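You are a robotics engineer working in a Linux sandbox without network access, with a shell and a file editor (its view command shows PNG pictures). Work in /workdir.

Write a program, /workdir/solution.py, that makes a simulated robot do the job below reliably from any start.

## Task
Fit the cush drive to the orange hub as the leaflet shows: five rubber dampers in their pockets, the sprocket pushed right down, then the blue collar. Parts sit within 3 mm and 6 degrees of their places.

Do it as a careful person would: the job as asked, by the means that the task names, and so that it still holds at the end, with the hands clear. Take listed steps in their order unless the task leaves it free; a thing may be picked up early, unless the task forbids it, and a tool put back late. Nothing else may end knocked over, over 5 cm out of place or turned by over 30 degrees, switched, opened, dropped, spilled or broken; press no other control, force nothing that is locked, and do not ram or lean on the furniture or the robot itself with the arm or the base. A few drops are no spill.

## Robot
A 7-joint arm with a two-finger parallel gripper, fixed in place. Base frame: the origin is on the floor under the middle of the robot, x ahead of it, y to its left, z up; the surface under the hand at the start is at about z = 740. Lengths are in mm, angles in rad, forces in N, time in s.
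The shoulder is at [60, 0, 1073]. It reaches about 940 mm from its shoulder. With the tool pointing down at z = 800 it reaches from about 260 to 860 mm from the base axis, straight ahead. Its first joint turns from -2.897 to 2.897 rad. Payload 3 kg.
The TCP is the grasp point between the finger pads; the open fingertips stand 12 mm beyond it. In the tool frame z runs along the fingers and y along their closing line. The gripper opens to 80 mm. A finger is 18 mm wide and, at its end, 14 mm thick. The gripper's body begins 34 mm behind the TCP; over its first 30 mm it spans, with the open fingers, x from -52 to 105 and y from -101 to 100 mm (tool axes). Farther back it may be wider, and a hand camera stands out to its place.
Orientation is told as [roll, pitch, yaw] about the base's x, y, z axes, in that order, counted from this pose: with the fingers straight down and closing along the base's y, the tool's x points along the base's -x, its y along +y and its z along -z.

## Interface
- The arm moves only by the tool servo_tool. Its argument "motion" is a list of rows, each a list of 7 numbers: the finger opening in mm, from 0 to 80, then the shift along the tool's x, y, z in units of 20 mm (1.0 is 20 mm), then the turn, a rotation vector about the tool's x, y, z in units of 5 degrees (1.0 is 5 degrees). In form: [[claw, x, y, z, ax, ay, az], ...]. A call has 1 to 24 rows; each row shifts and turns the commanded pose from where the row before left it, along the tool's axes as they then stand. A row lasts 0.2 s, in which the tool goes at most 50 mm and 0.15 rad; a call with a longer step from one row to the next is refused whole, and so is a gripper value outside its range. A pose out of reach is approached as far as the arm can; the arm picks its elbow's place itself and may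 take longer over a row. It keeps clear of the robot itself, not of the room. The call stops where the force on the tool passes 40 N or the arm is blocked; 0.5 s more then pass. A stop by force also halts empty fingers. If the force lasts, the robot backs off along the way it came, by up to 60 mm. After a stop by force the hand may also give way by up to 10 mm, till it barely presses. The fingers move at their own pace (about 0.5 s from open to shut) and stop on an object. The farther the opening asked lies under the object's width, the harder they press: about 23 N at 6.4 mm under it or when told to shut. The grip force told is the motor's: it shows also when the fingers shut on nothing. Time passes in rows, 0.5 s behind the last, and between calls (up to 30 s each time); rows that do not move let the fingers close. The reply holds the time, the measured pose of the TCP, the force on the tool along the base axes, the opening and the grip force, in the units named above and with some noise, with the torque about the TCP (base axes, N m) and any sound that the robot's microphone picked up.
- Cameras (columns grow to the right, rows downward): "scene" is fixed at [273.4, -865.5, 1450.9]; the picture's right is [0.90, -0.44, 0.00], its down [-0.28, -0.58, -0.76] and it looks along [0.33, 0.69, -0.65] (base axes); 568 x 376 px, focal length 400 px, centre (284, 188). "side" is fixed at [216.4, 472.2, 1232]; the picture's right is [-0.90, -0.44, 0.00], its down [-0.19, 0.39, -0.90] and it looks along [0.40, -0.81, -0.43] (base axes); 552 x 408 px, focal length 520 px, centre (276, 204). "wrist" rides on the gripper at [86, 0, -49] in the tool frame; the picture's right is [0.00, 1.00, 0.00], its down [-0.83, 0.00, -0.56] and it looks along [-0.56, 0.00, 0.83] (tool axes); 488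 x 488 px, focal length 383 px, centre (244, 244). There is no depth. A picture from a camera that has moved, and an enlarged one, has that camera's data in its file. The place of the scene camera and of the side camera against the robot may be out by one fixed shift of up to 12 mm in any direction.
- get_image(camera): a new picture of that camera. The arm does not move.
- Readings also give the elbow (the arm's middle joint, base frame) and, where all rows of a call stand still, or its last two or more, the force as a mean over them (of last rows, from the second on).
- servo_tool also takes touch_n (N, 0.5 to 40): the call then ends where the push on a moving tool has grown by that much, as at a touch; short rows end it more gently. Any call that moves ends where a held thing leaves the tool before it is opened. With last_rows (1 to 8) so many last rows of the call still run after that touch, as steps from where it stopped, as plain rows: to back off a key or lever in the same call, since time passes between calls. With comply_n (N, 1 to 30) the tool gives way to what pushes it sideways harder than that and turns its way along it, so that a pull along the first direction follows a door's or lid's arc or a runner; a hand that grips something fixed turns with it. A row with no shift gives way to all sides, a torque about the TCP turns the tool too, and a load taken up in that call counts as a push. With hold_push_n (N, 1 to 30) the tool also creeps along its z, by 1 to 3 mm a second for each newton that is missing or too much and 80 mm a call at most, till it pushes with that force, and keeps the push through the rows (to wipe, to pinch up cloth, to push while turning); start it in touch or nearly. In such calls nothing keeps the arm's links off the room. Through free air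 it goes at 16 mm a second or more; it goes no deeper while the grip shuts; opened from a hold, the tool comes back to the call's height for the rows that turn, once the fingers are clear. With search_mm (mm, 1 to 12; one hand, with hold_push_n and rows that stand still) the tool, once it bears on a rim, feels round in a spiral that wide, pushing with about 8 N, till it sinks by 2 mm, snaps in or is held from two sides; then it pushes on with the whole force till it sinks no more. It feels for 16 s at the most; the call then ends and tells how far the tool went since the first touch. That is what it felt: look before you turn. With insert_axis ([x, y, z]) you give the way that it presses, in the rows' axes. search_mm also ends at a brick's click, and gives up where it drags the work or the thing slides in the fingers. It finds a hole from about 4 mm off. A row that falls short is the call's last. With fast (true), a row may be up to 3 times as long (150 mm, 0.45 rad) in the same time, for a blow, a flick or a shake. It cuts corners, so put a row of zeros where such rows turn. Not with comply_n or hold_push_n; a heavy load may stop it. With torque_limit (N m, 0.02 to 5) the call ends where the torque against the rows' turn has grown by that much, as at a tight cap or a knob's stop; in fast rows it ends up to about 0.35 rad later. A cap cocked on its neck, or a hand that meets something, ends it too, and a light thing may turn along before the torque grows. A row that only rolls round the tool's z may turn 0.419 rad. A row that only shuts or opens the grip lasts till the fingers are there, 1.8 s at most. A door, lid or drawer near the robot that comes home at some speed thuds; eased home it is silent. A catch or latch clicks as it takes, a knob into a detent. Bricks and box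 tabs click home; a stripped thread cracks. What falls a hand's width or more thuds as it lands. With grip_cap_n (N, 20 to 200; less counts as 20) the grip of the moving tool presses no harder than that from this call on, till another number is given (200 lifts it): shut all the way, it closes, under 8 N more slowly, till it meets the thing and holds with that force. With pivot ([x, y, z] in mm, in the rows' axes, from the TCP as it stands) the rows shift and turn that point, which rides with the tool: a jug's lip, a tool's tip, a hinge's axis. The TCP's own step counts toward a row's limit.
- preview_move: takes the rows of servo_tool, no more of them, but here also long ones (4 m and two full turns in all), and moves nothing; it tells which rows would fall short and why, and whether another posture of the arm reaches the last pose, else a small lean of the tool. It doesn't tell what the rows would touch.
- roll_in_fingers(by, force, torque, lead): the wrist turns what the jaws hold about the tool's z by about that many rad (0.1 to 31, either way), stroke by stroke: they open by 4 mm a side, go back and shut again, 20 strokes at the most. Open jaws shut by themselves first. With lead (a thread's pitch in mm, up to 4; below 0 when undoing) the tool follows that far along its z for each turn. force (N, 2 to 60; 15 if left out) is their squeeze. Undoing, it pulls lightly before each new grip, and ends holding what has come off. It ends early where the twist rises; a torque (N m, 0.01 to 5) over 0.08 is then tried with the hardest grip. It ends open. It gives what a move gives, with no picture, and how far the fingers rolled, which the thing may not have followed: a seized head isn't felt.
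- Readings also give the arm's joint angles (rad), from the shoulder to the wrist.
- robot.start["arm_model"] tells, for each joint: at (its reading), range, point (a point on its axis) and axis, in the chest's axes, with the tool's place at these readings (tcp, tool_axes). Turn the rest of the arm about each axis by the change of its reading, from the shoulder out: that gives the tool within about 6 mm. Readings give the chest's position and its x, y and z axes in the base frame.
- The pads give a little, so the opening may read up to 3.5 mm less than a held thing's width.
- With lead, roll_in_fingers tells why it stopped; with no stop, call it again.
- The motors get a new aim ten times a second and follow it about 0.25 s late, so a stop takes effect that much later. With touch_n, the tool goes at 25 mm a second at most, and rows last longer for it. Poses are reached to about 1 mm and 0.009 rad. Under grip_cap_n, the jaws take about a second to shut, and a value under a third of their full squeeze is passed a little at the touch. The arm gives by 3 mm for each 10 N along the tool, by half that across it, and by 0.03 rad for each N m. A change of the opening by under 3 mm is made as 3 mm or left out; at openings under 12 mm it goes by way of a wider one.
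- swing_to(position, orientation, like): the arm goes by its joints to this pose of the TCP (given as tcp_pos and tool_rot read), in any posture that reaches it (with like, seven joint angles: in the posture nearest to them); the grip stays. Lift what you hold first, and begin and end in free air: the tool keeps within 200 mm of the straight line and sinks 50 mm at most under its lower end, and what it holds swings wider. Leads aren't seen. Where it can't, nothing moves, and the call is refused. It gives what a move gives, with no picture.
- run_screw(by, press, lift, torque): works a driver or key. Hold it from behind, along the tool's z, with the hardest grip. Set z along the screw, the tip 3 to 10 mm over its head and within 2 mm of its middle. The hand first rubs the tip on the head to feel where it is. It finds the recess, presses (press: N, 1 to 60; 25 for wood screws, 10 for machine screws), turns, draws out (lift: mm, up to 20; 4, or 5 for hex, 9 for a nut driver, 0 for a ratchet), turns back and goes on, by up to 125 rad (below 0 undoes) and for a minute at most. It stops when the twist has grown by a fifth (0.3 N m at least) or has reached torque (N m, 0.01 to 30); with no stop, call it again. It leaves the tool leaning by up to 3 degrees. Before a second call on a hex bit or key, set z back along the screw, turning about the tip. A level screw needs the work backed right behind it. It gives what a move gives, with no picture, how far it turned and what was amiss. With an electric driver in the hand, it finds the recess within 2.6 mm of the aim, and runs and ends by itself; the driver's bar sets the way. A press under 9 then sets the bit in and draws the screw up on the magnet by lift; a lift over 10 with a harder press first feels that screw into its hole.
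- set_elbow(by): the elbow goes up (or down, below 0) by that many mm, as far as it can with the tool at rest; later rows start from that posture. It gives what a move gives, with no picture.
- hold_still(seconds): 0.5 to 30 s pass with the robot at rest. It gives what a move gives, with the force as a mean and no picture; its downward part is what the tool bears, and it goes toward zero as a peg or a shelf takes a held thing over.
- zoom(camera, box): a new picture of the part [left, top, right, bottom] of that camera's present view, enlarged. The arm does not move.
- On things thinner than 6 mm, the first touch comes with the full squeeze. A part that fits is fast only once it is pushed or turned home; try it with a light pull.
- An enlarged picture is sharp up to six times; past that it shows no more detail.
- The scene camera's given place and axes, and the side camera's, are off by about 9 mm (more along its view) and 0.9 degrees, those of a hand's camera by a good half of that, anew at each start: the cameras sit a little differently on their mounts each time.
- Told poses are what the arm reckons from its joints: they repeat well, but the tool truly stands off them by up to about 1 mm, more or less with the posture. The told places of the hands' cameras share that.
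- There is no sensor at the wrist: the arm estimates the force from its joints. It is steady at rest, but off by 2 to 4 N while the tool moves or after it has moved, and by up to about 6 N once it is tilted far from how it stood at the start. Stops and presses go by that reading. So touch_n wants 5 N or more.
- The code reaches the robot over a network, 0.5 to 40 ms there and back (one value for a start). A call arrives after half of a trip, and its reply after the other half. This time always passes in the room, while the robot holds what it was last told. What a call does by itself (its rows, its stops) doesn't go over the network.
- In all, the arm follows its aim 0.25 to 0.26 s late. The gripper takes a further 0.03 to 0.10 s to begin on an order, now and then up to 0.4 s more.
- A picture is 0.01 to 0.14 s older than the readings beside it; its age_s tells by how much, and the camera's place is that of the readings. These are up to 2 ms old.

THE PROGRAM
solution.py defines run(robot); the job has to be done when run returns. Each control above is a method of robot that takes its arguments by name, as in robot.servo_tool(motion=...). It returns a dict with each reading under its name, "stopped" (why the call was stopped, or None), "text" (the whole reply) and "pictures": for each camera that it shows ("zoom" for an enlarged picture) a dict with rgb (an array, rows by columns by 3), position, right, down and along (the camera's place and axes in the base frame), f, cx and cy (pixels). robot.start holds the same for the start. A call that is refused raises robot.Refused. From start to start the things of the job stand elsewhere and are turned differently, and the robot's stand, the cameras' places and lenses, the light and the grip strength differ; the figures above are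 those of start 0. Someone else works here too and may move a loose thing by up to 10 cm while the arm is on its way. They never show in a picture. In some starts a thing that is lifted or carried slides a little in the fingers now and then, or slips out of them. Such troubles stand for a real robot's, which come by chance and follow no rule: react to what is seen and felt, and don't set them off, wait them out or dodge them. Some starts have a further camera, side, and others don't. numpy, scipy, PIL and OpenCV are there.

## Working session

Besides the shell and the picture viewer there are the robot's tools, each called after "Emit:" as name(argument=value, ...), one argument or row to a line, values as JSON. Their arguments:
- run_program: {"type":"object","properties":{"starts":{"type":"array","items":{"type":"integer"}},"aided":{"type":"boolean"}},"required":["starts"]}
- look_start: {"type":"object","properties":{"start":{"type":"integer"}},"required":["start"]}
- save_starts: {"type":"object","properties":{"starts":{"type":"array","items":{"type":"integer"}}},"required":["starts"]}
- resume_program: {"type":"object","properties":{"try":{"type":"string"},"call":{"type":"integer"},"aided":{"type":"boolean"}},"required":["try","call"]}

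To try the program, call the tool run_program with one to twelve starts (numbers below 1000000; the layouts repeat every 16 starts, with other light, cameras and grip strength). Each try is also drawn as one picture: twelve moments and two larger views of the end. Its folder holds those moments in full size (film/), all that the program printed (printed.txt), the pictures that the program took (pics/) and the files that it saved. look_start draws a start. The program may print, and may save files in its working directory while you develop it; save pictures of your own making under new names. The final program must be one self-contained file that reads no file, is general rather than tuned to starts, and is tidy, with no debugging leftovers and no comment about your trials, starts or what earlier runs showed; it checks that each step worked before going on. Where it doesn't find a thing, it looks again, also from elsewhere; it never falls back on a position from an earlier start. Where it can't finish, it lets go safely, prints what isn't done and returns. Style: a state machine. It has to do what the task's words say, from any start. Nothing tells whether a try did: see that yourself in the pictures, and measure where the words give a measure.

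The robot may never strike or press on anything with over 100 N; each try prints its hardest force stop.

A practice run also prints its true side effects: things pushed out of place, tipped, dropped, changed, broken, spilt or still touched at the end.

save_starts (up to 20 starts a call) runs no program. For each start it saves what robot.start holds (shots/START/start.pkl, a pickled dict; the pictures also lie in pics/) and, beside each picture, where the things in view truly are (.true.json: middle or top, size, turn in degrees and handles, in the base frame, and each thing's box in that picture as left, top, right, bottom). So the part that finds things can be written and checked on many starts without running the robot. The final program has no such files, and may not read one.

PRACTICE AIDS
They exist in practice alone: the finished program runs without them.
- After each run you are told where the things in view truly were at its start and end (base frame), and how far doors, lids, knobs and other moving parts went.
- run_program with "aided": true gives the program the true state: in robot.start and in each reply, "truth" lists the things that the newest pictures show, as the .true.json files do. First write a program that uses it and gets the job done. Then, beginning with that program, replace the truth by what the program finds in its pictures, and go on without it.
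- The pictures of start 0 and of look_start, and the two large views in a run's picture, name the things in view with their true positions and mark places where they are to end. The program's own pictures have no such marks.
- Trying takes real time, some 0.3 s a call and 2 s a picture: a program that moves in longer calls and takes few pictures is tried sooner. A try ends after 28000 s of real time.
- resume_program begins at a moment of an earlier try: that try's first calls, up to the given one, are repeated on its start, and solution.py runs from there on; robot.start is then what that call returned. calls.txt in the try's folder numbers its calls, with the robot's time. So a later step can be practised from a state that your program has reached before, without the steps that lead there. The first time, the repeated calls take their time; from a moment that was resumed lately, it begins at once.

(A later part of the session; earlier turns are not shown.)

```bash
            log("   hub", _desc(self.bench.hub), "mount", twist_between(CAMERA_MOUNT, self.arm.mount) * [1, 1, 1, 1e3, 1e3, 1e3], "leaflet", None if self.bench.leaflet is None else _desc(self.bench.leaflet))
            for p in self.bench.loose: log("     ", p.shape.name, _desc(p.frame, p.shape), "from %.0f sup%.2f" % (p.seen_from, p.support))
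        if name in ("choose", "approach") and self.plan and self.shape and out.__name__ in ("approach", "grasp", "examine"):
            p = self.plan; s = station_of(p.tool)
            log("   plan", p.part.shape.name, _desc(p.part.frame, p.part.shape) + (_truth(p.part.frame, p.part.shape) if name == "approach" else ""), "sup%.2f" % p.part.support, "grip", p.part.shape.grips.index(p.grip), "direct" if p.direct else "aside", "r%.0f yaw%.2f lean%.0f roll%.0f eff%.1f" % (s[1], s[3], -np.degrees(s[4]), np.degrees(s[5]), effort(p.tool)), "cpu%.1f" % (time.process_time() - t))
        if name == "press": log("   ends", np.array(self.push_ends))
        if name == "grasp" and out.__name__ == "choose": note("missed#%d" % DEV["n"], self.shape.name)
        if name == "insert" and out.__name__ == "carry": note("noinsert#%d" % DEV["n"], self.shape.name)
        if name == "press" and out.__name__ != "inspect": note("notseated#%d" % DEV["n"], self.shape.name)
        if name == "carry" and out.__name__ == "set_aside": note("carry->aside#%d" % DEV["n"], self.shape.name)
        return out
    setattr(Job, name, g)

for _n in [n for n in vars(Job) if n in "find_hub survey calibrate choose search examine approach grasp set_aside carry insert press inspect take_out after_drop back_off finish give_up shove".split()]: _state(_n)

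def _wrap(name, after):
    f = globals()[name]
    def g(*a, **k):
        out = f(*a, **k); after(out, *a, **k); return out
    globals()[name] = g

def _held(o, view, shape, grip, hold, *a):
    d = twist_between(hold, inv(view.tool) @ o.frame) * [1, 1, 1, 57.3, 57.3, 57.3]
    log("   held sup%.2f vis%.2f" % (o.support, o.visible), _desc(o.frame, shape) + _truth(o.frame, shape), "d", d)
    if o.support < 0.72 or norm(d[:3]) > 2.5 or norm(d[3:]) > 3: note("held#%d %s sup%.2f d%.0fmm %.0fdeg" % (DEV["n"], shape.name[0], o.support, norm(d[:3]), norm(d[3:])))
_wrap("fit_held", _held)
_wrap("fit_fallen", lambda o, views, guess, *a: note("fallen#%d %s %dv sup%.2f vis%.2f" % (DEV["n"], guess.shape.name[0], len(views), o.support, o.visible), _desc(o.frame, guess.shape) + _truth(o.frame, guess.shape)))
_wrap("calibrate", lambda o, *a: (note if o[2] > 0.45 or abs(o[0][2, 3] - 824) > 1 else log)("calibration error %.2f z%.1f" % (o[2], o[0][2, 3])))
_wrap("colour_share", lambda o, view, part, *a: DEV.get("state") == "inspect" and part.frame[2, 3] > 790 and (note if not o > 0.35 else log)("   share %.2f" % o))
_wrap("refine", lambda o, d, shape, start, *a: DEV.get("state") == "carry" and shape is HUB and o.support and log("   hub refit sup%.2f vis%.2f" % (o.support, o.visible), twist_between(start, o.frame) * [1, 1, 1, 57.3, 57.3, 57.3]))

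def run(robot):
    spy = Spy(robot); job = DEV["job"] = Job(spy); DEV["n"] = 0; DEV["counts"] = Counter()
    for k in ("log", "text", "notes"): DEV[k].clear()
    t = time.time()
    try:
        DEV.get("main", Job.run)(job)
    except Exception:
        print(traceback.format_exc()[-700:])
    finally:
        print("; ".join(DEV["notes"])[:900])
        print({k: DEV["counts"][k] for k in ("search", "examine", "set_aside")}, "real %.0f" % (time.time() - t))
        open("log.txt", "w").write("\n".join(DEV["text"]) + "\n")
        pickle.dump(DEV["log"], open("log.pkl", "wb"))
E
cd ..; python3 build.py; python3 - <<'E'
s=open('/workdir/my/dbg.py').read()
s=s.replace("b.loose=[Part(SH[n],f,400) for n,f in e['loose']]","b.loose=[Part(SH[l[0]],l[1],400,1,len(l)>2 and l[2]) for l in e['loose']]")
s=s.replace("bad=abs(v.misfit(frame,fit.matches))>.8; dots(im,fit.matches[1][bad],s,(255,0,0))","m=fit.matches.get(v)\n        if m: bad=abs(v.misfit(frame,m))>.8; dots(im,m[1][bad],s,(255,0,0))")
open('/workdir/my/dbg.py','w').write(s)
E
cat > my/t1.py <<'E'
from dbg import *
import time
def show(p):
    if p is None: print(None); return
    s=station_of(p.tool); print(p.part.middle,'grip',p.part.shape.grips.index(p.grip),p.direct,"r%.0f yaw%.2f lean%.0f roll%.0f eff%.1f" % (s[1], s[3], -np.degrees(s[4]), np.degrees(s[5]), effort(p.tool)),p.way_out,np.array(posture(p.tool)))
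for s in (10,11,12):
    L=load(12,s); e=L[-1]; b=bench_of(e); t=time.time()
    show(b.plan(DAMPER,station_of(e['tool']))); print(time.time()-t)
# fallen damper in run 12
L=load(12,12); es=L[-11:]; b=bench_of(es[0]); vs=[view_of(e) for e in es]
for v in vs: print([g.middle.round() for g in b.strays(v,DAMPER)],end=' ')
c=np.array([537,186,759.]); vs=[v for v in vs if abs(v.project(c)-244).max()<200]; print(len(vs))
t=time.time(); f=fit_fallen(vs[:5],Part(DAMPER,pose(c+(20,-20,0))),b.level,b.bodies(),b.look_alikes(DAMPER)); print(time.time()-t,f.support,f.visible,placed(f.frame,DAMPER.middle),f.frame[:3,:3])
b.loose.append(Part(DAMPER,f.frame,examined=True)); t=time.time(); p=b.plan(DAMPER,station_of(e['tool'])); show(p); print(time.time()-t)
b.loose=[b.loose[-1]]; t=time.time(); p=b.plan(DAMPER,station_of(e['tool'])); show(p); print(time.time()-t, best_rest(DAMPER,p.hold,80))
E
cd my; python3 t1.py
```

```text
1740 lines
[211.29 706.15 752.96] grip 2 False r723 yaw-0.16 lean-15 roll-0 eff1.1 [-0.  0.  1.] [696.6    1.26   0.01  -0.14]
0.5579855442047119
[547.73 253.69 754.36] grip 3 False r541 yaw0.17 lean5 roll-0 eff3.1 [-0.  0.  1.] [449.39   0.24   0.04   0.21]
0.9892387390136719
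[517.15 132.25 753.22] grip 2 False r476 yaw0.01 lean5 roll0 eff6.7 [ 0. -0.  1.] [386.88   0.11   0.     0.01]
1.8881378173828125
[array([648., -75., 754.]), array([667., -51., 754.]), array([636., -93., 754.]), array([592.,  76., 838.])] [array([543., 189., 754.]), array([670., -49., 754.])] [] [array([545., 187., 754.]), array([664., 133., 838.])] [array([277., 471., 754.])] [] [array([542., 183., 754.]), array([665., 131., 838.]), array([592., 110., 838.])] [array([542., 185., 754.]), array([580., 105., 838.])] [array([544., 190., 754.])] [array([672., -72., 754.]), array([673., -72., 754.])] [array([649., -76., 754.]), array([667., -51., 754.]), array([637., -94., 754.]), array([592.,  77., 838.])] 4
5.192479848861694 0.8970189701897019 1.0 [538.11 185.86 758.11] [[-0.02  1.    0.05]
 [-0.   -0.05  1.  ]
 [ 1.    0.02  0.  ]]
[538.11 185.86 758.11] grip 0 False r519 yaw4.25 lean35 roll2 eff0.4 [0.01 0.57 0.82] [513.85   0.87   0.35   3.62]
1.5588276386260986
[538.11 185.86 758.11] grip 0 False r519 yaw4.25 lean35 roll2 eff0.4 [0.01 0.57 0.82] [513.85   0.87   0.35   3.62]
0.660548210144043 Rest(cost=0, down=array([-0.82, -0.  ,  0.58]), regrips=0)
```

```bash
cd /workdir; ls; wc -l src/*.py; cat build.py; cat src/a_shapes.py
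```

```text
build.py
my
pics
runs
shots
solution.py
src
start0
  415 src/a_shapes.py
  414 src/b_vision.py
  178 src/c_arm.py
  250 src/d_bench.py
  385 src/e_job.py
   96 src/z_dev.py
 1738 total
import sys,glob
parts=sorted(glob.glob('/workdir/src/[a-e]_*.py'))
text=''.join(('\n\n' if 'b_vision' in p else '')+open(p).read() for p in parts)
open('/workdir/my/lib.py','w').write(text)
if 'final' not in sys.argv:
    text+=open('/workdir/src/z_dev.py').read()
    for extra in sys.argv[1:]: text+=open(extra).read()
open('/workdir/solution.py','w').write(text)
compile(text,'solution.py','exec'); print(len(text.splitlines()),'lines')
"""Fits the cush drive to its hub: five dampers, the sprocket, then the collar.

The parts are found by fitting their known shapes to the hand camera's pictures.
Lengths are in mm, angles in rad, forces in N; a pose is a 4 x 4 matrix.
"""
import heapq
import itertools
from collections import Counter
from contextlib import suppress
from dataclasses import dataclass
from functools import cached_property, lru_cache

import cv2
import numpy as np
from numpy.linalg import inv, norm
from scipy.ndimage import map_coordinates
from scipy.spatial import ConvexHull
from scipy.spatial.transform import Rotation

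# ------------------------------------------------------------------ geometry

TURN = 2 * np.pi
SECTOR = TURN / 5
UP = np.array([0.0, 0.0, 1.0])
FINGERS_DOWN = np.diag([-1.0, 1.0, -1.0, 1.0])


def pose(xyz=(0, 0, 0), yaw=0.0, pitch=0.0, roll=0.0):
    (cr, cp, cy), (sr, sp, sy) = np.cos([roll, pitch, yaw]), np.sin([roll, pitch, yaw])
    return np.array([[cy * cp, cy * sp * sr - sy * cr, cy * sp * cr + sy * sr, xyz[0]],
                     [sy * cp, sy * sp * sr + cy * cr, sy * sp * cr - cy * sr, xyz[1]],
                     [-sp, cp * sr, cp * cr, xyz[2]],
                     [0, 0, 0, 1]])


def placed(frame, points):
    return np.asarray(points, float) @ frame[:3, :3].T + frame[:3, 3]


def shifted(frame, by):
    result = frame.copy()
    result[:3, 3] += by
    return result


def raised(frame, height):
    return shifted(frame, height * UP)


def nudged(frame, twist, about=(0, 0, 0)):
    """The frame shifted by twist[:3] and turned by twist[3:] about a point of its own."""
    result = frame.copy()
    result[:3, :3] = cv2.Rodrigues(np.array(twist[3:], float))[0] @ frame[:3, :3]
    result[:3, 3] += placed(frame, about) - placed(result, about) + twist[:3]
    return result


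def twist_between(start, end):
    turn = Rotation.from_matrix(end[:3, :3] @ start[:3, :3].T).as_rotvec()
    return np.r_[end[:3, 3] - start[:3, 3], turn]


def alike(first, second, distance, angle):
    twist = twist_between(first, second)
    return norm(twist[:3]) < distance and norm(twist[3:]) < angle


def wrapped(angle):
    return (angle + np.pi) % TURN - np.pi


def heading(vector):
    return np.arctan2(vector[1], vector[0])


def tilt_of(frame):
    return np.arccos(np.clip(frame[2, 2], -1, 1))


def unit(vectors):
    return vectors / (norm(vectors, axis=-1, keepdims=True) + 1e-12)


def circle(radius, z=0.0, angles=24, centre=(0, 0)):
    """Points on a level circle, at the given angles or at that many even steps."""
    if np.isscalar(angles):
        angles = np.arange(angles) * TURN / angles
    return np.stack([centre[0] + radius * np.cos(angles), centre[1] + radius * np.sin(angles),
                     np.full(len(angles), float(z))], 1)


class Solid:
    """A convex body."""

    def __init__(self, corners):
        self.corners = np.array(corners, float)
        self.low, self.high = self.corners.min(0), self.corners.max(0)

    @cached_property
    def planes(self):
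        return np.unique(ConvexHull(self.corners).equations.round(5), axis=0)

    def distance(self, points, limit):
        """A lower bound of the distance to the nearest of the points, capped at limit."""
        near = points[((points > self.low - limit) & (points < self.high + limit)).all(1)]
        if not len(near):
            return limit
        return min(limit, (near @ self.planes[:, :3].T + self.planes[:, 3]).max(1).min())

    def skin(self, spacing):
        """Points all over the surface, about that far apart."""
        points = []
        for triangle in self.corners[ConvexHull(self.corners).simplices]:
            count = int(norm(triangle - np.roll(triangle, 1, 0), axis=1).max() / spacing) + 1
            weights = [(i, j, count - i - j) for i in range(count + 1) for j in range(count + 1 - i)]
            points.append(np.array(weights) @ triangle / count)
        points = np.vstack([self.corners] + points)
        return points[np.unique(np.round(points / spacing), axis=0, return_index=True)[1]]


def block(xs, ys, zs):
    return Solid(list(itertools.product(xs, ys, zs)))


def drum(radius, low, high, centre=(0, 0), sides=24):
    return Solid(np.vstack([circle(radius, z, sides, centre) for z in (low, high)]))


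def prism(profile, ys):
    return Solid([(x, y, z) for x, z in profile for y in ys])


# -------------------------------------------------------------------- shapes

# Colour weights that grow from the inside of an edge to its outside; EITHER takes any contrast.
BRIGHTER = np.array([0.5, 0.35, 0.15])
REDDER = np.array([0.7, 0.0, -0.7])
GOLDER = np.array([0.2, 0.6, -0.8])
EITHER = np.zeros(3)


class Edges:
    """Points on a shape's edges, with the way out across each edge and its colour cue."""

    def __init__(self, points, outward, tangents, cue):
        self.points, self.outward, self.tangents = points, outward, tangents
        self.cues = np.broadcast_to(cue, points.shape)

    @classmethod
    def level(cls, points, outward, cue):
        outward = np.broadcast_to(outward, points.shape)
        return cls(points, outward, np.cross(UP, outward), cue)

    @classmethod
    def ring(cls, radius, z, angles, cue, centre=(0, 0)):
        return cls.level(circle(radius, z, angles, centre), circle(1, 0, angles), cue)

    @classmethod
    def joined(cls, pieces):
        return cls(*(np.vstack([getattr(piece, name) for piece in pieces])
                     for name in ("points", "outward", "tangents", "cues")))

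    def only(self, keep):
        return Edges(self.points[keep], self.outward[keep], self.tangents[keep], self.cues[keep])

    def turned(self, yaw):
        frame = pose(yaw=yaw)
        return Edges(*(placed(frame, a) for a in (self.points, self.outward, self.tangents)), self.cues)


def outline(view, frame, solids, cue):
    """The edges along which these solids stand out from their background."""
    eye = placed(inv(frame), view.eye)
    pieces = []
    for solid in solids:
        pixels = view.project(placed(frame, solid.corners))
        order = cv2.convexHull(pixels.astype(np.float32), returnPoints=False)[:, 0]
        closed = np.r_[order, order[0]]
        run = np.r_[0, np.cumsum(norm(np.diff(pixels[closed], axis=0), axis=1))]
        marks = (np.arange(70) + 0.5) * run[-1] / 70
        side = np.searchsorted(run, marks) - 1
        tangents = np.diff(solid.corners[closed], axis=0)[side]
        share = (marks - run[side]) / np.diff(run)[side]
        points = solid.corners[closed[side]] + share[:, None] * tangents
        outward = unit(np.cross(tangents, points - eye))
        outward *= np.sign(((points - solid.corners.mean(0)) * outward).sum(1))[:, None]
        others = [(frame, other) for other in solids if other is not solid]
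        free = view.outside(others, placed(frame, points), 2)
        pieces.append(Edges(points, outward, unit(tangents), cue).only(free))
    return Edges.joined(pieces)


@dataclass(frozen=True)
class Grip:
    """Where the pads' middle goes on a part and the line they close along; fits: good for fitting it."""
    point: tuple
    axis: tuple
    width: float
    opening: float
    fits: bool


@dataclass(frozen=True)
class Fitting:
    """How a part goes in. Heights are over its seat; the push is made with the fingertips."""
    mouth: float
    release: float
    touch: float
    push_point: tuple
    push_opening: float


class Hub:
    """Origin: the middle of the top face; x runs along a rib."""
    middle = (0, 0, 0)
    height = 84.0
    pocket_depth = 20.0
    axle_height = 66.0
    axle = Solid(np.vstack([drum(10, 0, 61).corners, circle(7, axle_height)]))
    body = [drum(71.5, -25, 0), drum(79.5, -26, -21), drum(62, -72, -26)]

    def __init__(self):
        pocket = [Edges.ring(65.25, 0, np.linspace(-0.5, 0.5, 12), EITHER),
                  Edges.level(np.linspace((26.5, -12, 0), (26.5, 12, 0), 6), (1, 0, 0), EITHER)]
        for side in (-1, 1):
            rib = np.linspace((36, -3.08 * side, 0), (62, -3.08 * side, 0), 7)
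            pocket.append(Edges.level(rib, (0, 1, 0), EITHER).turned(side * SECTOR / 2))
        self.pockets = Edges.joined([Edges.joined(pocket).turned((k + 0.5) * SECTOR) for k in range(5)])
        self.seam = Edges.ring(67.42, 0, 120, REDDER)
        self.flange = Edges.ring(79.0, -25.3, 120, -REDDER)

    def edges(self, view, frame):
        eye = placed(inv(frame), view.eye)
        facing = (unit(eye - self.flange.points) * self.flange.outward).sum(1) > 0.15
        edges = Edges.joined([self.pockets, self.seam, self.flange.only(facing)])
        return edges.only(view.outside([(frame, self.axle)], placed(frame, edges.points), 4))


class Damper:
    """Origin: the middle of the underside; x points to the round outer face."""
    name, colour = "damper", "dark"
    middle = (0, 0, 14)
    height = 28.0
    cell = 1.5
    yaws = np.arange(36) * TURN / 36
    seat_radius = 46.0
    count, lean, softness = 5, 0.175, 0.62
    grips = (Grip((8.5, 0, 26), (0, 1, 0), 70.4, 80, True), Grip((8.5, 0, 16), (0, 1, 0), 70.4, 80, False),
             *(Grip((0, y, 19), (1, 0, 0), 38, 56, False) for y in (0, -9, 9)),
             *(Grip((5, y, 14), (0, 0, 1), 28, 46, False) for y in (0, -18, 18)))
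    rests = (((0, 0, -1), 0), ((1, 0, 0), 1), ((-1, 0, 0), 1), ((0, 0, 1), 2),
             ((-0.588, 0.809, 0), 2), ((-0.588, -0.809, 0), 2))
    fitting = Fitting(24, 15.5, 8, (4, 0, 28), 14)

    def __init__(self):
        lobe = np.vstack([self.section(z, inset)
                          for z, inset in ((0, 1.2), (3, 0), (26, 0), (28, 1.2))])
        self.solids = [Solid(lobe), Solid(lobe * (1, -1, 1)), block((-16, 16), (-5.8, 5.8), (0, 3))]
        self.coloured, self.uncoloured = self.solids, []
        self.dots = np.vstack([solid.skin(10) for solid in self.solids[:2]])

    def section(self, z, inset):
        inner, outer, rib, slot = 27 + inset, 64.9 - inset, 3.54 + inset, 4.52 + inset
        half = SECTOR / 2
        arc = np.linspace(half - np.arcsin(rib / outer), np.arcsin(slot / outer), 6)
        flat = [(inner, slot, z), (inner, (inner * np.sin(half) - rib) / np.cos(half), z)]
        return np.vstack([flat, circle(outer, z, arc)]) - (self.seat_radius, 0, 0)

    def edges(self, view, frame):
        edges = outline(view, frame, self.solids, BRIGHTER)
        edges.cues = np.where(edges.points[:, 2:] > 27.5, EITHER, edges.cues)
        return edges.only(np.abs(edges.points[:, 1]) > 4.4)

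    def seats(self, hub):
        seat = pose((self.seat_radius, 0, -Hub.pocket_depth))
        return [hub @ pose(yaw=(k + 0.5) * SECTOR) @ seat for k in range(5)]


class Sprocket:
    """Origin: on the axis, level with the vanes' lower ends; x points to a bolt."""
    name, colour = "sprocket", "gold"
    middle = (0, 0, 34)
    height = 56.0
    cell = 1.5
    yaws = np.arange(18) * SECTOR / 18
    seat_level = -15.3
    count, lean, softness = 1, 0.0, 0.0
    grips = tuple(Grip((0, 0, 52.5), tuple(axis), 50, 62, True) for axis in circle(1, 0, 20)[:10])
    rests = (((0, 0, -1), 0),)
    fitting = Fitting(80, 20, 15, (0, 0, 56), 27)

    def __init__(self):
        bolts, holes = circle(47, 0, 5), circle(57, 0, (np.arange(10) + 0.5) * TURN / 10)
        self.boss = drum(25, 29, 56)
        self.heads = [drum(5.5, 36, 41, bolt, 8) for bolt in bolts]
        self.solids = [drum(74, 24, 35), drum(62, 0, 24), self.boss] + self.heads
        self.coloured = [drum(70.5, 30, 34)]
        self.uncoloured = [self.boss, drum(36, 33.9, 34)]
        self.uncoloured += [drum(8.4, 34, 35, bolt) for bolt in bolts]
        self.uncoloured += [drum(5, 33.9, 34, hole) for hole in holes]
        dots = np.vstack([circle(radius, 34, 30) for radius in (40, 47, 57, 66, 70)])
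        self.dots = dots[[min(solid.distance(dot[None], 1) for solid in self.uncoloured) > 0.5 for dot in dots]]
        self.top = Edges.joined([Edges.ring(10.25, 56, 24, BRIGHTER), Edges.ring(15.93, 56, 40, -BRIGHTER),
                                 Edges.ring(21.4, 56, 50, BRIGHTER)])
        self.face = Edges.joined([Edges.ring(8.6, 35.2, 16, GOLDER, bolt) for bolt in bolts]
                                 + [Edges.ring(5, 34.75, 12, EITHER, hole) for hole in holes])

    def edges(self, view, frame):
        standing = [(frame, solid) for solid in [self.boss] + self.heads]
        seen = view.outside(standing, placed(frame, self.face.points), 2)
        return Edges.joined([self.top, self.face.only(seen)])

    def seats(self, hub):
        return [hub @ pose((0, 0, self.seat_level), k * SECTOR) for k in range(5)]


class Collar:
    """Origin: the middle of the lower end."""
    name, colour = "collar", "blue"
    middle = (0, 0, 9)
    height = 18.0
    cell = 1.0
    yaws = (0.0,)
    seat_level = Sprocket.seat_level + Sprocket.height
    count, lean, softness = 1, 0.0, 0.0
    grips = tuple(Grip((0, 0, 12), tuple(axis), 32, 52, True) for axis in circle(1, 0, 24)[:12])
    rests = (((0, 0, -1), 0), ((0, 0, 1), 0), *((tuple(side), 1) for side in circle(1, 0, 24)))
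    fitting = Fitting(30, 16, 10, (0, 0, 18), 24)

    def __init__(self):
        rings = ((15.3, 0), (16, 0.7), (16, 17.3), (15.3, 18))
        self.solids = [Solid(np.vstack([circle(radius, z, 32) for radius, z in rings]))]
        self.coloured, self.uncoloured = [drum(16, 14, 18)], [drum(8, 17.9, 18)]
        self.dots = np.vstack([circle(15.5, z, 20) for z in (0, 9, 18)])

    def edges(self, view, frame):
        return outline(view, frame, self.solids, REDDER)

    def seats(self, hub):
        return [hub @ pose((0, 0, self.seat_level), k * TURN / 12) for k in range(12)]


HUB, DAMPER, SPROCKET, COLLAR = Hub(), Damper(), Sprocket(), Collar()

# The jig's plate has its origin on the bench under the hub, the leaflet at the middle of its foot.
PLATE = [block((-81, 81), (-81, 81), (0, 12))] + [
    drum(7, 12, 19, corner, 8) for corner in itertools.product((-69, 69), repeat=2)]
LEAFLET = prism([(-8, 0), (141, 274), (200, 0)], (-220, 220))

PAD_MIDDLE = (0, 0, 3)
FINGERTIP = 12.0
HAND = [block((-20, 20), (-101, 101), (-110, -34)),
        block((-53, -28), (-16, 16), (-82, -44)),
        prism([(73, -62), (95, -49), (111, -70), (91, -84)], (-16, 16)),
        prism([(22, -87), (22, -100), (82, -78), (80, -68)], (-7, 7))]
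WRIST = drum(90, -300, -110, sides=12)
HAND_SKIN = np.vstack([solid.skin(7) for solid in HAND] + [WRIST.skin(20)])
HAND_CORNERS = np.vstack([solid.corners for solid in HAND + [WRIST]])
CAMERA_MOUNT = pose((86, 0, -49), pitch=-0.5975) @ pose(yaw=np.pi / 2)


@lru_cache(maxsize=None)
def fingers(opening):
    tip = prism([(-9, -6), (9, -6), (9, 10), (7, 12), (-7, 12), (-9, 10)], (0, 14)).corners
    shank = np.vstack([block((-10, 10), (8, 14.5), (-6,)).corners,
                       block((-11.5, 11.5), (11, 26), (-34, -22)).corners])
    return [Solid((corners + (0, opening / 2, 0)) * (1, side, 1))
            for corners in (tip, shank) for side in (-1, 1)]


@lru_cache(maxsize=None)
def hand_skin(opening):
    return np.vstack([HAND_SKIN] + [solid.skin(4) for solid in fingers(opening)])


@lru_cache(maxsize=None)
def part_skin(shape):
    return np.vstack([solid.skin(6) for solid in shape.solids])


def hand_pose(point, yaw, lean=0.0, roll=0.0):
    """The tool with the pads' middle at the point, leaning by lean toward its camera's side."""
    frame = pose(point, yaw, roll=roll) @ pose(pitch=-lean) @ FINGERS_DOWN
    return shifted(frame, -frame[:3, :3] @ PAD_MIDDLE)


def fingertips(opening):
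    return np.vstack([solid.corners for solid in fingers(opening)[:2]])


@dataclass(eq=False)
class Part:
    shape: object
    frame: np.ndarray
    seen_from: float = np.inf
    support: float = 0.0
    examined: bool = False

    @property
    def middle(self):
        return placed(self.frame, self.shape.middle)

    @property
    def bodies(self):
        return [(self.frame, solid) for solid in self.shape.solids]


def bodies_of(parts):
    return [body for part in parts for body in part.bodies]


def turned_over(shape, frame):
    return frame @ pose((0, 0, shape.height), roll=np.pi)
```

```bash
cd /workdir; cat src/b_vision.py
```

```text
# -------------------------------------------------------------------- vision

FAR = 1e4


class View:
    """A picture with its camera. A body is a pair of a frame and a solid."""

    def __init__(self, picture, tool=None, opening=None):
        self.rgb = cv2.GaussianBlur(picture["rgb"].astype(np.float32), (0, 0), 0.7)
        self.size = np.array(self.rgb.shape[1::-1])
        self.focal, self.centre = picture["f"], np.array([picture["cx"], picture["cy"]]) - 0.5
        axes = np.stack([picture["right"], picture["down"], picture["along"]], 1)
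        self.camera = pose(picture["position"])
        self.camera[:3, :3] = Rotation.from_matrix(axes).as_matrix()
        self.tool, self.opening = tool, opening
        self.fingers = [] if tool is None else [(tool, solid) for solid in fingers(opening)]

    @property
    def eye(self):
        return self.camera[:3, 3]

    def local(self, points):
        return (points - self.eye) @ self.camera[:3, :3]

    def pixels(self, local):
        return self.centre + self.focal * local[..., :2] / np.maximum(local[..., 2:], 1.0)

    def project(self, points):
        return self.pixels(self.local(points))

    def at_level(self, points, z):
        """Where the sight lines through the points cross that level."""
        rays = points - self.eye
        return self.eye + rays * (z - self.eye[2]) / np.minimum(rays[..., 2:], -1e-6)

    def point(self, pixel, z):
        ray = np.append((np.asarray(pixel) - self.centre) / self.focal, 1)
        return self.at_level(placed(self.camera, ray), z)

    def sample(self, image, points, order=1):
        """The image's values at these points of the room; zero outside the picture."""
        pixels = self.project(points)
        return map_coordinates(image.astype(np.float32), [pixels[..., 1], pixels[..., 0]], order=order)

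    def plan(self, image, middle, cells, cell):
        """The image as seen from above, on a level square of cells to each side of middle."""
        steps = np.arange(-cells, cells + 1) * cell
        x, y = np.meshgrid(steps, steps)
        return self.sample(image, np.stack([x, y, 0 * x], -1) + middle)

    def cover(self, bodies, grow=0):
        """The mask of the pixels that the bodies fill."""
        mask = np.zeros(self.rgb.shape[:2], np.uint8)
        for frame, solid in bodies:
            corners = self.local(placed(frame, solid.corners))
            front, back = corners[corners[:, 2] >= 10], corners[corners[:, 2] < 10]
            if len(front):
                share = (front[:, None, 2:] - 10) / (front[:, None, 2:] - back[:, 2:])
                cut = (front[:, None] + share * (back - front[:, None])).reshape(-1, 3)
                hull = cv2.convexHull(np.round(self.pixels(np.vstack([front, cut]))).astype(np.int32))
                cv2.fillConvexPoly(mask, hull, 1)
        return cv2.dilate(mask, np.ones((2 * grow + 1,) * 2, np.uint8)) > 0

    def outside(self, bodies, points, grow):
        if not bodies:
            return np.ones(len(points), bool)
        return self.sample(self.cover(bodies, grow), points) < 0.5

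    def clear(self, bodies=(), grow=3):
        """The mask of the pixels that neither the fingers nor these bodies fill."""
        mask = ~self.cover(self.fingers + list(bodies), grow)
        mask[:3] = mask[-3:] = mask[:, :3] = mask[:, -3:] = False
        return mask

    def depth(self, bodies):
        """How far each pixel sees till it meets one of the bodies."""
        depth = np.full(self.rgb.shape[:2], FAR)
        for frame, solid in bodies:
            rows, columns = np.nonzero(self.cover([(frame, solid)]))
            camera = inv(frame) @ self.camera
            rays = np.c_[(np.c_[columns, rows] - self.centre) / self.focal, np.ones(len(rows))]
            closing = -rays @ (solid.planes[:, :3] @ camera[:3, :3]).T
            entry = np.where(closing > 0, solid.planes @ camera[:, 3] / np.maximum(closing, 1e-9), 0).max(1)
            depth[rows, columns] = np.minimum(depth[rows, columns], entry)
        return depth

    def shows(self, depth, points):
        return self.sample(depth, points, order=0) > self.local(points)[..., 2] - 3

    @cached_property
    def colours(self):
        """Masks of the colours that matter, balanced on the wood of the bench."""
        red, green, blue = np.moveaxis(np.log(self.rgb + 8), -1, 0)
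        warm, yellow, light = red - green, green - blue, self.rgb.mean(2)
        woody = (abs(warm - 0.22) < 0.14) & (abs(yellow - 0.4) < 0.18) & (light > 60)
        if woody.mean() > 0.05:
            warm = warm + 0.22 - np.median(warm[woody])
            yellow = yellow + 0.38 - np.median(yellow[woody])
        light = light / (np.median(light[woody]) if woody.mean() > 0.05 else 120)
        gold = (yellow - 1.8 * warm > 0.2) & (yellow > 0.33)
        bluish = warm + yellow < -0.17
        return {"wood": (abs(warm - 0.25) < 0.12) & (abs(yellow - 0.43) < 0.17) & ~gold & (light > 0.4),
                "orange": (warm > 0.4) & (yellow > 0.55) & (warm < yellow) & (light > 0.35),
                "gold": gold,
                "blue": bluish,
                "dark": ~bluish & (((yellow < 0.24) & (light < 0.72)) | ((yellow < 0.34) & (light < 0.36))),
                "grey": ~bluish & (yellow < 0.22) & (warm < 0.22),
                "white": ~bluish & (yellow < 0.22) & (warm < 0.17) & (light > 0.95)}

    def edge_profiles(self, frame, edges, window):
        """Pixels, outward normals, offsets along them and the contrast found at each offset."""
        pixels = self.project(placed(frame, edges.points))
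        along = unit(self.project(placed(frame, edges.points + 0.1 * edges.tangents)) - pixels)
        out = self.project(placed(frame, edges.points + 0.1 * edges.outward)) - pixels
        normals = along[:, ::-1] * (1, -1)
        normals *= np.sign((normals * out).sum(1))[:, None]
        offsets = np.arange(-window - 1, window + 1.1, 0.5)
        lines = pixels[:, None] + offsets[:, None] * normals[:, None]
        colour = sum(cv2.remap(self.rgb, (lines + step * along[:, None]).astype(np.float32), None,
                               cv2.INTER_LINEAR, borderMode=cv2.BORDER_REPLICATE)
                     for step in (-1.5, 0, 1.5)) / 3
        change = colour[:, 2:] - colour[:, :-2]
        contrast = np.where(edges.cues.any(1)[:, None], (change * edges.cues[:, None]).sum(2),
                            abs(change @ BRIGHTER))
        return pixels, normals, offsets[1:-1], contrast

    def match_edges(self, frame, edges, window):
        """The model points that have an edge within the window, its pixels and its normals."""
        pixels, normals, offsets, contrast = self.edge_profiles(frame, edges, window)
        peak = (contrast[:, 1:-1] >= contrast[:, :-2]) & (contrast[:, 1:-1] > contrast[:, 2:])
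        merit = peak * np.minimum(contrast[:, 1:-1], 12) * (1 - 0.4 * abs(offsets[1:-1]) / window)
        best, row = merit.argmax(1) + 1, np.arange(len(pixels))
        before, at, after = (contrast[row, best + k] for k in (-1, 0, 1))
        offset = offsets[best] + 0.25 * (before - after) / np.minimum(before - 2 * at + after, -1e-6)
        found = (merit.max(1) > 0) & (at > 2)
        return edges.points[found], (pixels + offset[:, None] * normals)[found], normals[found]

    def misfit(self, frame, matches):
        points, pixels, normals = matches
        return ((self.project(placed(frame, points)) - pixels) * normals).sum(1)


def solve(misfit, spread, start):
    """Robust least squares on misfits in pixels; each unknown is expected within its spread of zero."""
    values, prior = start, 1 / np.square(spread)
    for _ in range(5):
        errors = misfit(values)
        slopes = np.stack([misfit(values + 1e-5 * step) - errors for step in np.eye(len(values))], 1) / 1e-5
        weights = 1 / (1 + (errors / max(0.5, 2 * np.median(abs(errors)))) ** 2)
        values = values - np.linalg.solve(slopes.T @ (slopes * weights[:, None]) + np.diag(prior),
                                          slopes.T @ (weights * errors) + prior * values)
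    return values


@dataclass
class Fit:
    frame: np.ndarray
    support: float = 0.0
    visible: float = 0.0
    matches: dict = None


def refine(depths, shape, start, spread, windows):
    """Moves a shape from start till its edges lie on the pictures'; depths tells how far each view sees.

    support is the share of the unhidden edges that do, visible the share that is unhidden.
    """
    def misfit(twist):
        frame = nudged(start, twist, shape.middle)
        return np.concatenate([view.misfit(frame, match) for view, match in matches.items()])

    twist, fit = np.zeros(6), Fit(start)
    for window in windows:
        matches, shown = {}, []
        for view, depth in depths.items():
            edges = shape.edges(view, fit.frame)
            free = view.shows(depth, placed(fit.frame, edges.points))
            shown.extend(free)
            if free.sum() > 15:
                matches[view] = view.match_edges(fit.frame, edges.only(free), window)
        if sum(len(match[0]) for match in matches.values()) < 12:
            return Fit(start)
        twist = solve(misfit, spread, twist)
        tolerance = max(0.8, *(0.27 * view.focal / norm(start[:3, 3] - view.eye) for view in matches))
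        support = (abs(misfit(twist)) < tolerance).sum() / sum(shown)
        fit = Fit(nudged(start, twist, shape.middle), support, np.mean(shown), matches)
    return fit


def blobs(mask, least):
    count, labels, stats, centres = cv2.connectedComponentsWithStats(mask.astype(np.uint8))
    return [(labels == k, centres[k]) for k in range(1, count) if stats[k, cv2.CC_STAT_AREA] >= least]


def hub_candidates(view, level):
    """Places at that level where a grey disc lies in an orange rim, the likeliest first."""
    orange, grey = view.colours["orange"], view.colours["grey"]
    drum_points = np.vstack([circle(71, -12, 36), circle(75, -22, 36)])
    found = []
    for _, pixel in blobs(cv2.morphologyEx(orange.astype(np.uint8), cv2.MORPH_CLOSE, np.ones((5, 5))), 60):
        steps = np.arange(-96, 97, 4.0)
        spots = view.point(pixel, level) + np.array([(x, y, 0) for x in steps for y in steps])
        near_side = drum_points[drum_points[:, :2] @ (view.eye - spots.mean(0))[:2] > 0]
        score = (view.sample(orange, spots[:, None] + near_side).mean(1)
                 * view.sample(grey, spots[:, None] + circle(60)).mean(1))
        found.append((score.max(), spots[score.argmax()]))
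    return [spot for score, spot in sorted(found, key=lambda item: -item[0]) if score > 0.4]


def fit_hub(view, near):
    """The hub in a close view, from a rough place and no idea of its heading."""
    clear, cells = view.clear(), 110
    redness = view.plan(view.rgb @ REDDER, near, cells, 1.0)
    radii = np.hypot(*np.mgrid[-72:73, -72:73])
    rim, top = abs(radii - 69.3) < 1.5, abs(radii - 64) < 2.5
    score = cv2.matchTemplate(redness, (rim / rim.sum() - top / top.sum()).astype(np.float32), cv2.TM_CCORR)
    middle = near + np.append(np.array(cv2.minMaxLoc(score)[3]) - (cells - 72), 0)
    yaws = np.arange(72) * SECTOR / 72
    contrast = [np.minimum(view.edge_profiles(pose(middle, yaw), HUB.pockets, 0.5)[3].max(1), 15).mean()
                for yaw in yaws]
    start = pose(middle, yaws[np.argmax(contrast)])
    return refine({view: FAR * clear}, HUB, start, (5, 5, 8, 0.01, 0.01, 0.05), (4, 3, 2, 2))


def stencil(view, shape, frame, middle, cells):
    """The plan around middle that this shape's colour would fill."""
    image = np.zeros((2 * cells + 1,) * 2, np.uint8)
    for solids, value in ((shape.coloured, 1), (shape.uncoloured, 0)):
        for solid in solids:
            corners = (view.at_level(placed(frame, solid.corners), middle[2]) - middle)[:, :2]
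            hull = cv2.convexHull(np.round(8 * (corners / shape.cell + cells)).astype(np.int32))
            cv2.fillConvexPoly(image, hull, value, shift=3)
    return image


def best_stencil(view, shape, evidence, middle, frames):
    """Slides each of the frames about middle; gives the best score and the frame that has it."""
    size = int((norm(part_skin(shape) - shape.middle, axis=1).max() + 14) / shape.cell)
    plan = view.plan(evidence, middle, 2 * size, shape.cell)
    best = (-np.inf, None)
    for frame in frames:
        inside = stencil(view, shape, frame, middle, size)
        around = cv2.dilate(inside, np.ones((7, 7), np.uint8)) - inside
        score = cv2.matchTemplate(plan, (inside - 1.0 * around).astype(np.float32), cv2.TM_CCORR)
        _, top, _, cell = cv2.minMaxLoc(score / max(1, inside.sum() + around.sum()))
        if top > best[0]:
            best = (top, shifted(frame, np.append((np.array(cell) - size) * shape.cell, 0)))
    return best


def find_parts(view, shape, level, clear):
    """The parts of this shape that stand at that level in the clear part of the view."""
    colour = view.colours[shape.colour] & clear
    left, parts = cv2.morphologyEx(colour.astype(np.uint8), cv2.MORPH_OPEN, np.ones((2, 2))) > 0, []
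    queue = blobs(left, 25)
    while queue:
        blob, pixel = queue.pop()
        middle = view.point(pixel, level + shape.middle[2])
        distance = norm(middle - view.eye)
        if distance > 850:
            continue
        foot = np.append(middle[:2], level)
        share = blob.sum() / max(1, view.cover([(pose(foot), solid) for solid in shape.coloured]).sum())
        if not 0.25 < share < 4:
            continue
        evidence = np.where(blob, 1.0, np.where(clear & ~colour, -1.0, 0.0))
        score, frame = best_stencil(view, shape, evidence, middle, [pose(foot, yaw) for yaw in shape.yaws])
        if score < 0.35:
            continue
        reach = max(3, round(3 * view.focal / distance))
        spread = (4, 4, 1, 0.005, 0.005, 0.15 if len(shape.yaws) > 1 else 1e-4)
        fit = refine({view: FAR * clear}, shape, frame, spread, (reach, reach / 2 + 1, 2, 2))
        if fit.support > 0.6 and fit.visible > 0.5:
            parts.append(Part(shape, fit.frame, distance, fit.support))
            queue += blobs(blob & ~view.cover(parts[-1].bodies, 2), 25)
    return parts


def colour_share(view, part, clear):
    """How much of the part's place in the picture has its colour; nan where that place is mostly hidden."""
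    solids = part.shape.coloured
    corners = placed(part.frame, np.vstack([solid.corners for solid in solids]))
    place = view.cover([(part.frame, solid) for solid in solids]) & clear
    place &= ~view.cover([(part.frame, solid) for solid in part.shape.uncoloured])
    if view.sample(clear, corners).mean() < 0.5 or place.sum() < 20:
        return np.nan
    return view.colours[part.shape.colour][place].mean()


def upside_down(view, frame, evidence):
    """Whether the background, seen through a damper's slot, puts the web at the slot's other end."""
    lobes = view.cover([(frame, lobe) for lobe in DAMPER.solids[:2]], 3)
    web, other = (view.cover([(way, DAMPER.solids[2])]) & ~lobes for way in (frame, turned_over(DAMPER, frame)))
    return evidence[other].sum() - evidence[web].sum() > 0.4 * (web ^ other).sum() + 40


def fit_held(view, shape, grip, hold, clear):
    """The part between the fingers, which squeeze it, and in which it may have slid or swung from its hold."""
    squeeze = np.eye(4)
    squeeze[:3, :3] -= np.outer(grip.axis, grip.axis) * shape.softness * (1 - view.opening / grip.width)
    spread, windows = (3, 3, 3, 0.1, 0.1, 0.1 if len(shape.yaws) > 1 else 1e-4), (12, 6, 3, 2, 2)
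    evidence = np.where(view.colours[shape.colour], 1.0, -1.0) * clear

    def overlap(frame):
        place = view.cover([(frame, solid) for solid in shape.coloured])
        return evidence[place & ~view.cover([(frame, solid) for solid in shape.uncoloured[:1]])].sum()

    depths = {view: FAR * clear}
    fit = refine(depths, shape, view.tool @ hold @ squeeze, spread, windows)
    if fit.support < 0.85:
        slips = itertools.product(range(-8, 9, 4), range(-4, 13, 4), np.arange(-0.6, 0.61, 0.15))
        starts = [view.tool @ pose((x, 0, z), pitch=swing) @ hold @ squeeze for x, z, swing in slips]
        fits = [refine(depths, shape, start, spread, windows) for start in sorted(starts, key=overlap)[-4:]]
        fit = max([fit] + fits, key=lambda fit: fit.support)
    if shape is DAMPER and fit.support > 0.6 and upside_down(view, fit.frame, evidence):
        fit = refine(depths, shape, turned_over(shape, fit.frame), spread, windows)
    return Fit(fit.frame @ inv(squeeze), fit.support, fit.visible)


def fit_fallen(views, guess, level, bodies, look_alikes):
    """A part that lies any way up near the guess: the pose that keeps it inside its colour in all the views."""
    shape, rng = guess.shape, np.random.default_rng(0)
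    depths = {view: view.depth(bodies) * view.clear() for view in views}
    evidence = {view: np.where(view.colours[shape.colour] & ~view.cover(look_alikes, 2), 1.0,
                               np.where(view.colours[shape.colour] | view.colours["dark"], 0.2, -1.0))
                for view in views}

    def score(clouds):
        seen = sum(view.sample(evidence[view], clouds) * view.shows(depths[view], clouds) for view in views)
        return np.where(clouds[..., 2] > level - 2, seen, -len(views)).mean(-1)

    def random_turns(count, spread):
        return Rotation.from_rotvec(rng.normal(0, spread, (count, 3))).as_matrix()

    def scores(turns, middles):
        return score(dots @ np.swapaxes(turns, -1, -2) + middles[..., None, :])

    dots, steps = shape.dots - shape.middle, np.arange(-84, 85, 7)
    ball = 0.7 * (random_turns(40, 2) @ rng.choice(dots, 40)[..., None])[..., 0]
    spots = np.array(list(itertools.product(steps, steps, range(9, 190, 7)))) + np.append(guess.middle[:2], level)
    turns = random_turns(4000, 2)
    middles = spots[score(spots[:, None] + ball).argmax()] + rng.normal(0, 2, (len(turns), 3))
    best = np.argsort(scores(turns, middles))[-30:]
    turns, middles = turns[best], middles[best]
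    for stride in np.geomspace(1, 0.1, 14):
        rivals = (np.concatenate([[turns], random_turns(900, 0.2 * stride).reshape(30, -1, 3, 3) @ turns]),
                  np.concatenate([[middles], rng.normal(middles, 5 * stride, (30, 30, 3))]))
        best = scores(*rivals).argmax(0)
        turns, middles = (rival[best, np.arange(30)] for rival in rivals)
    depths = {view: depth * ~view.cover(look_alikes, 1) for view, depth in depths.items()}
    fits = []
    for k in np.argsort(scores(turns, middles))[-8:]:
        start = pose(middles[k] - turns[k] @ shape.middle)
        start[:3, :3] = turns[k]
        if shape is not SPROCKET and start[:3, 2] @ guess.frame[:3, 2] < 0:
            start = turned_over(shape, start)
        fits.append(refine(depths, shape, start, (4, 4, 4, 0.15, 0.15, 0.15), (6, 4, 3, 2, 2)))
    return max(fits, key=lambda fit: fit.support * min(fit.visible, 0.4))


def find_leaflet(views, hub, level):
    """The leaflet's foot is a long white edge against the wood."""
    cell, cells, half = 4.0, 150, 58
    middle = np.append(hub[:2, 3], level)
    wood, paper = (np.mean([view.plan(view.colours[name] & view.clear(), middle, cells, cell)
                            for view in views], 0) for name in ("wood", "white"))
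    evidence = ((paper - wood) / np.maximum(paper + wood, 0.1)).astype(np.float32)
    y, x = np.mgrid[-half:half + 1, -half:half + 1] * cell
    outward, best = heading(hub[:3, 3]), (0.45, None)
    for yaw in outward + np.arange(-1.3, 1.3, 0.03):
        ahead, across = x * np.cos(yaw) + y * np.sin(yaw), abs(y * np.cos(yaw) - x * np.sin(yaw))
        sheet = (ahead > 0) & (ahead < 12) & (across < 210)
        bench = (ahead > -12) & (ahead < 12) & (across < 228) & ~sheet
        kernel = 0.5 * (sheet / sheet.sum() - bench / bench.sum())
        _, top, _, spot = cv2.minMaxLoc(cv2.matchTemplate(evidence, kernel.astype(np.float32), cv2.TM_CCORR))
        if top > best[0]:
            best = (top, pose(middle + np.append((np.array(spot) - (cells - half)) * cell, 0), yaw))
    return best[1]


def find_plate(views, hub, level):
    """The plate's sides follow one of the hub's ribs."""
    frames = [pose(np.append(hub[:2, 3], level), heading(hub[:3, 0]) + k * SECTOR) for k in range(5)]
    corners = np.array([(x, y, 12) for x in (-76, -58, 58, 76) for y in (-76, -58, 58, 76)])
    return max(frames, key=lambda frame: sum(view.sample(view.colours["blue"], placed(frame, corners)).sum()
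                                             for view in views))


def calibrate(views, fits):
    """The hub's pose and the camera's mount that agree best with all the views."""
    first = pose(fits[0].frame[:3, 3], heading(fits[0].frame[:3, 0]))
    matches = []
    for view, fit in zip(views, fits):
        points, pixels, normals = fit.matches[view]
        ribs = np.round(wrapped(heading(fit.frame[:3, 0]) - heading(first[:3, 0])) / SECTOR)
        matches.append((placed(pose(yaw=ribs * SECTOR), points), pixels, normals))

    def unpack(values):
        return nudged(first, np.r_[values[:3], 0, 0, values[3]]), nudged(CAMERA_MOUNT, values[4:10])

    def misfit(values):
        hub, mount = unpack(values)
        errors = []
        for view, match, play in zip(views, matches, values[10:].reshape(-1, 3)):
            view.camera = shifted(view.tool @ mount, play)
            errors.append(view.misfit(hub, match))
        return np.concatenate(errors)

    spread = np.r_[[20] * 3, 0.1, [5] * 3, [0.012] * 3, [0.25] * 3 * len(views)]
    values = solve(misfit, spread, solve(misfit, spread, np.zeros(len(spread))))
    return *unpack(values), np.median(abs(misfit(values))) + abs(values[10:]).max()
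```

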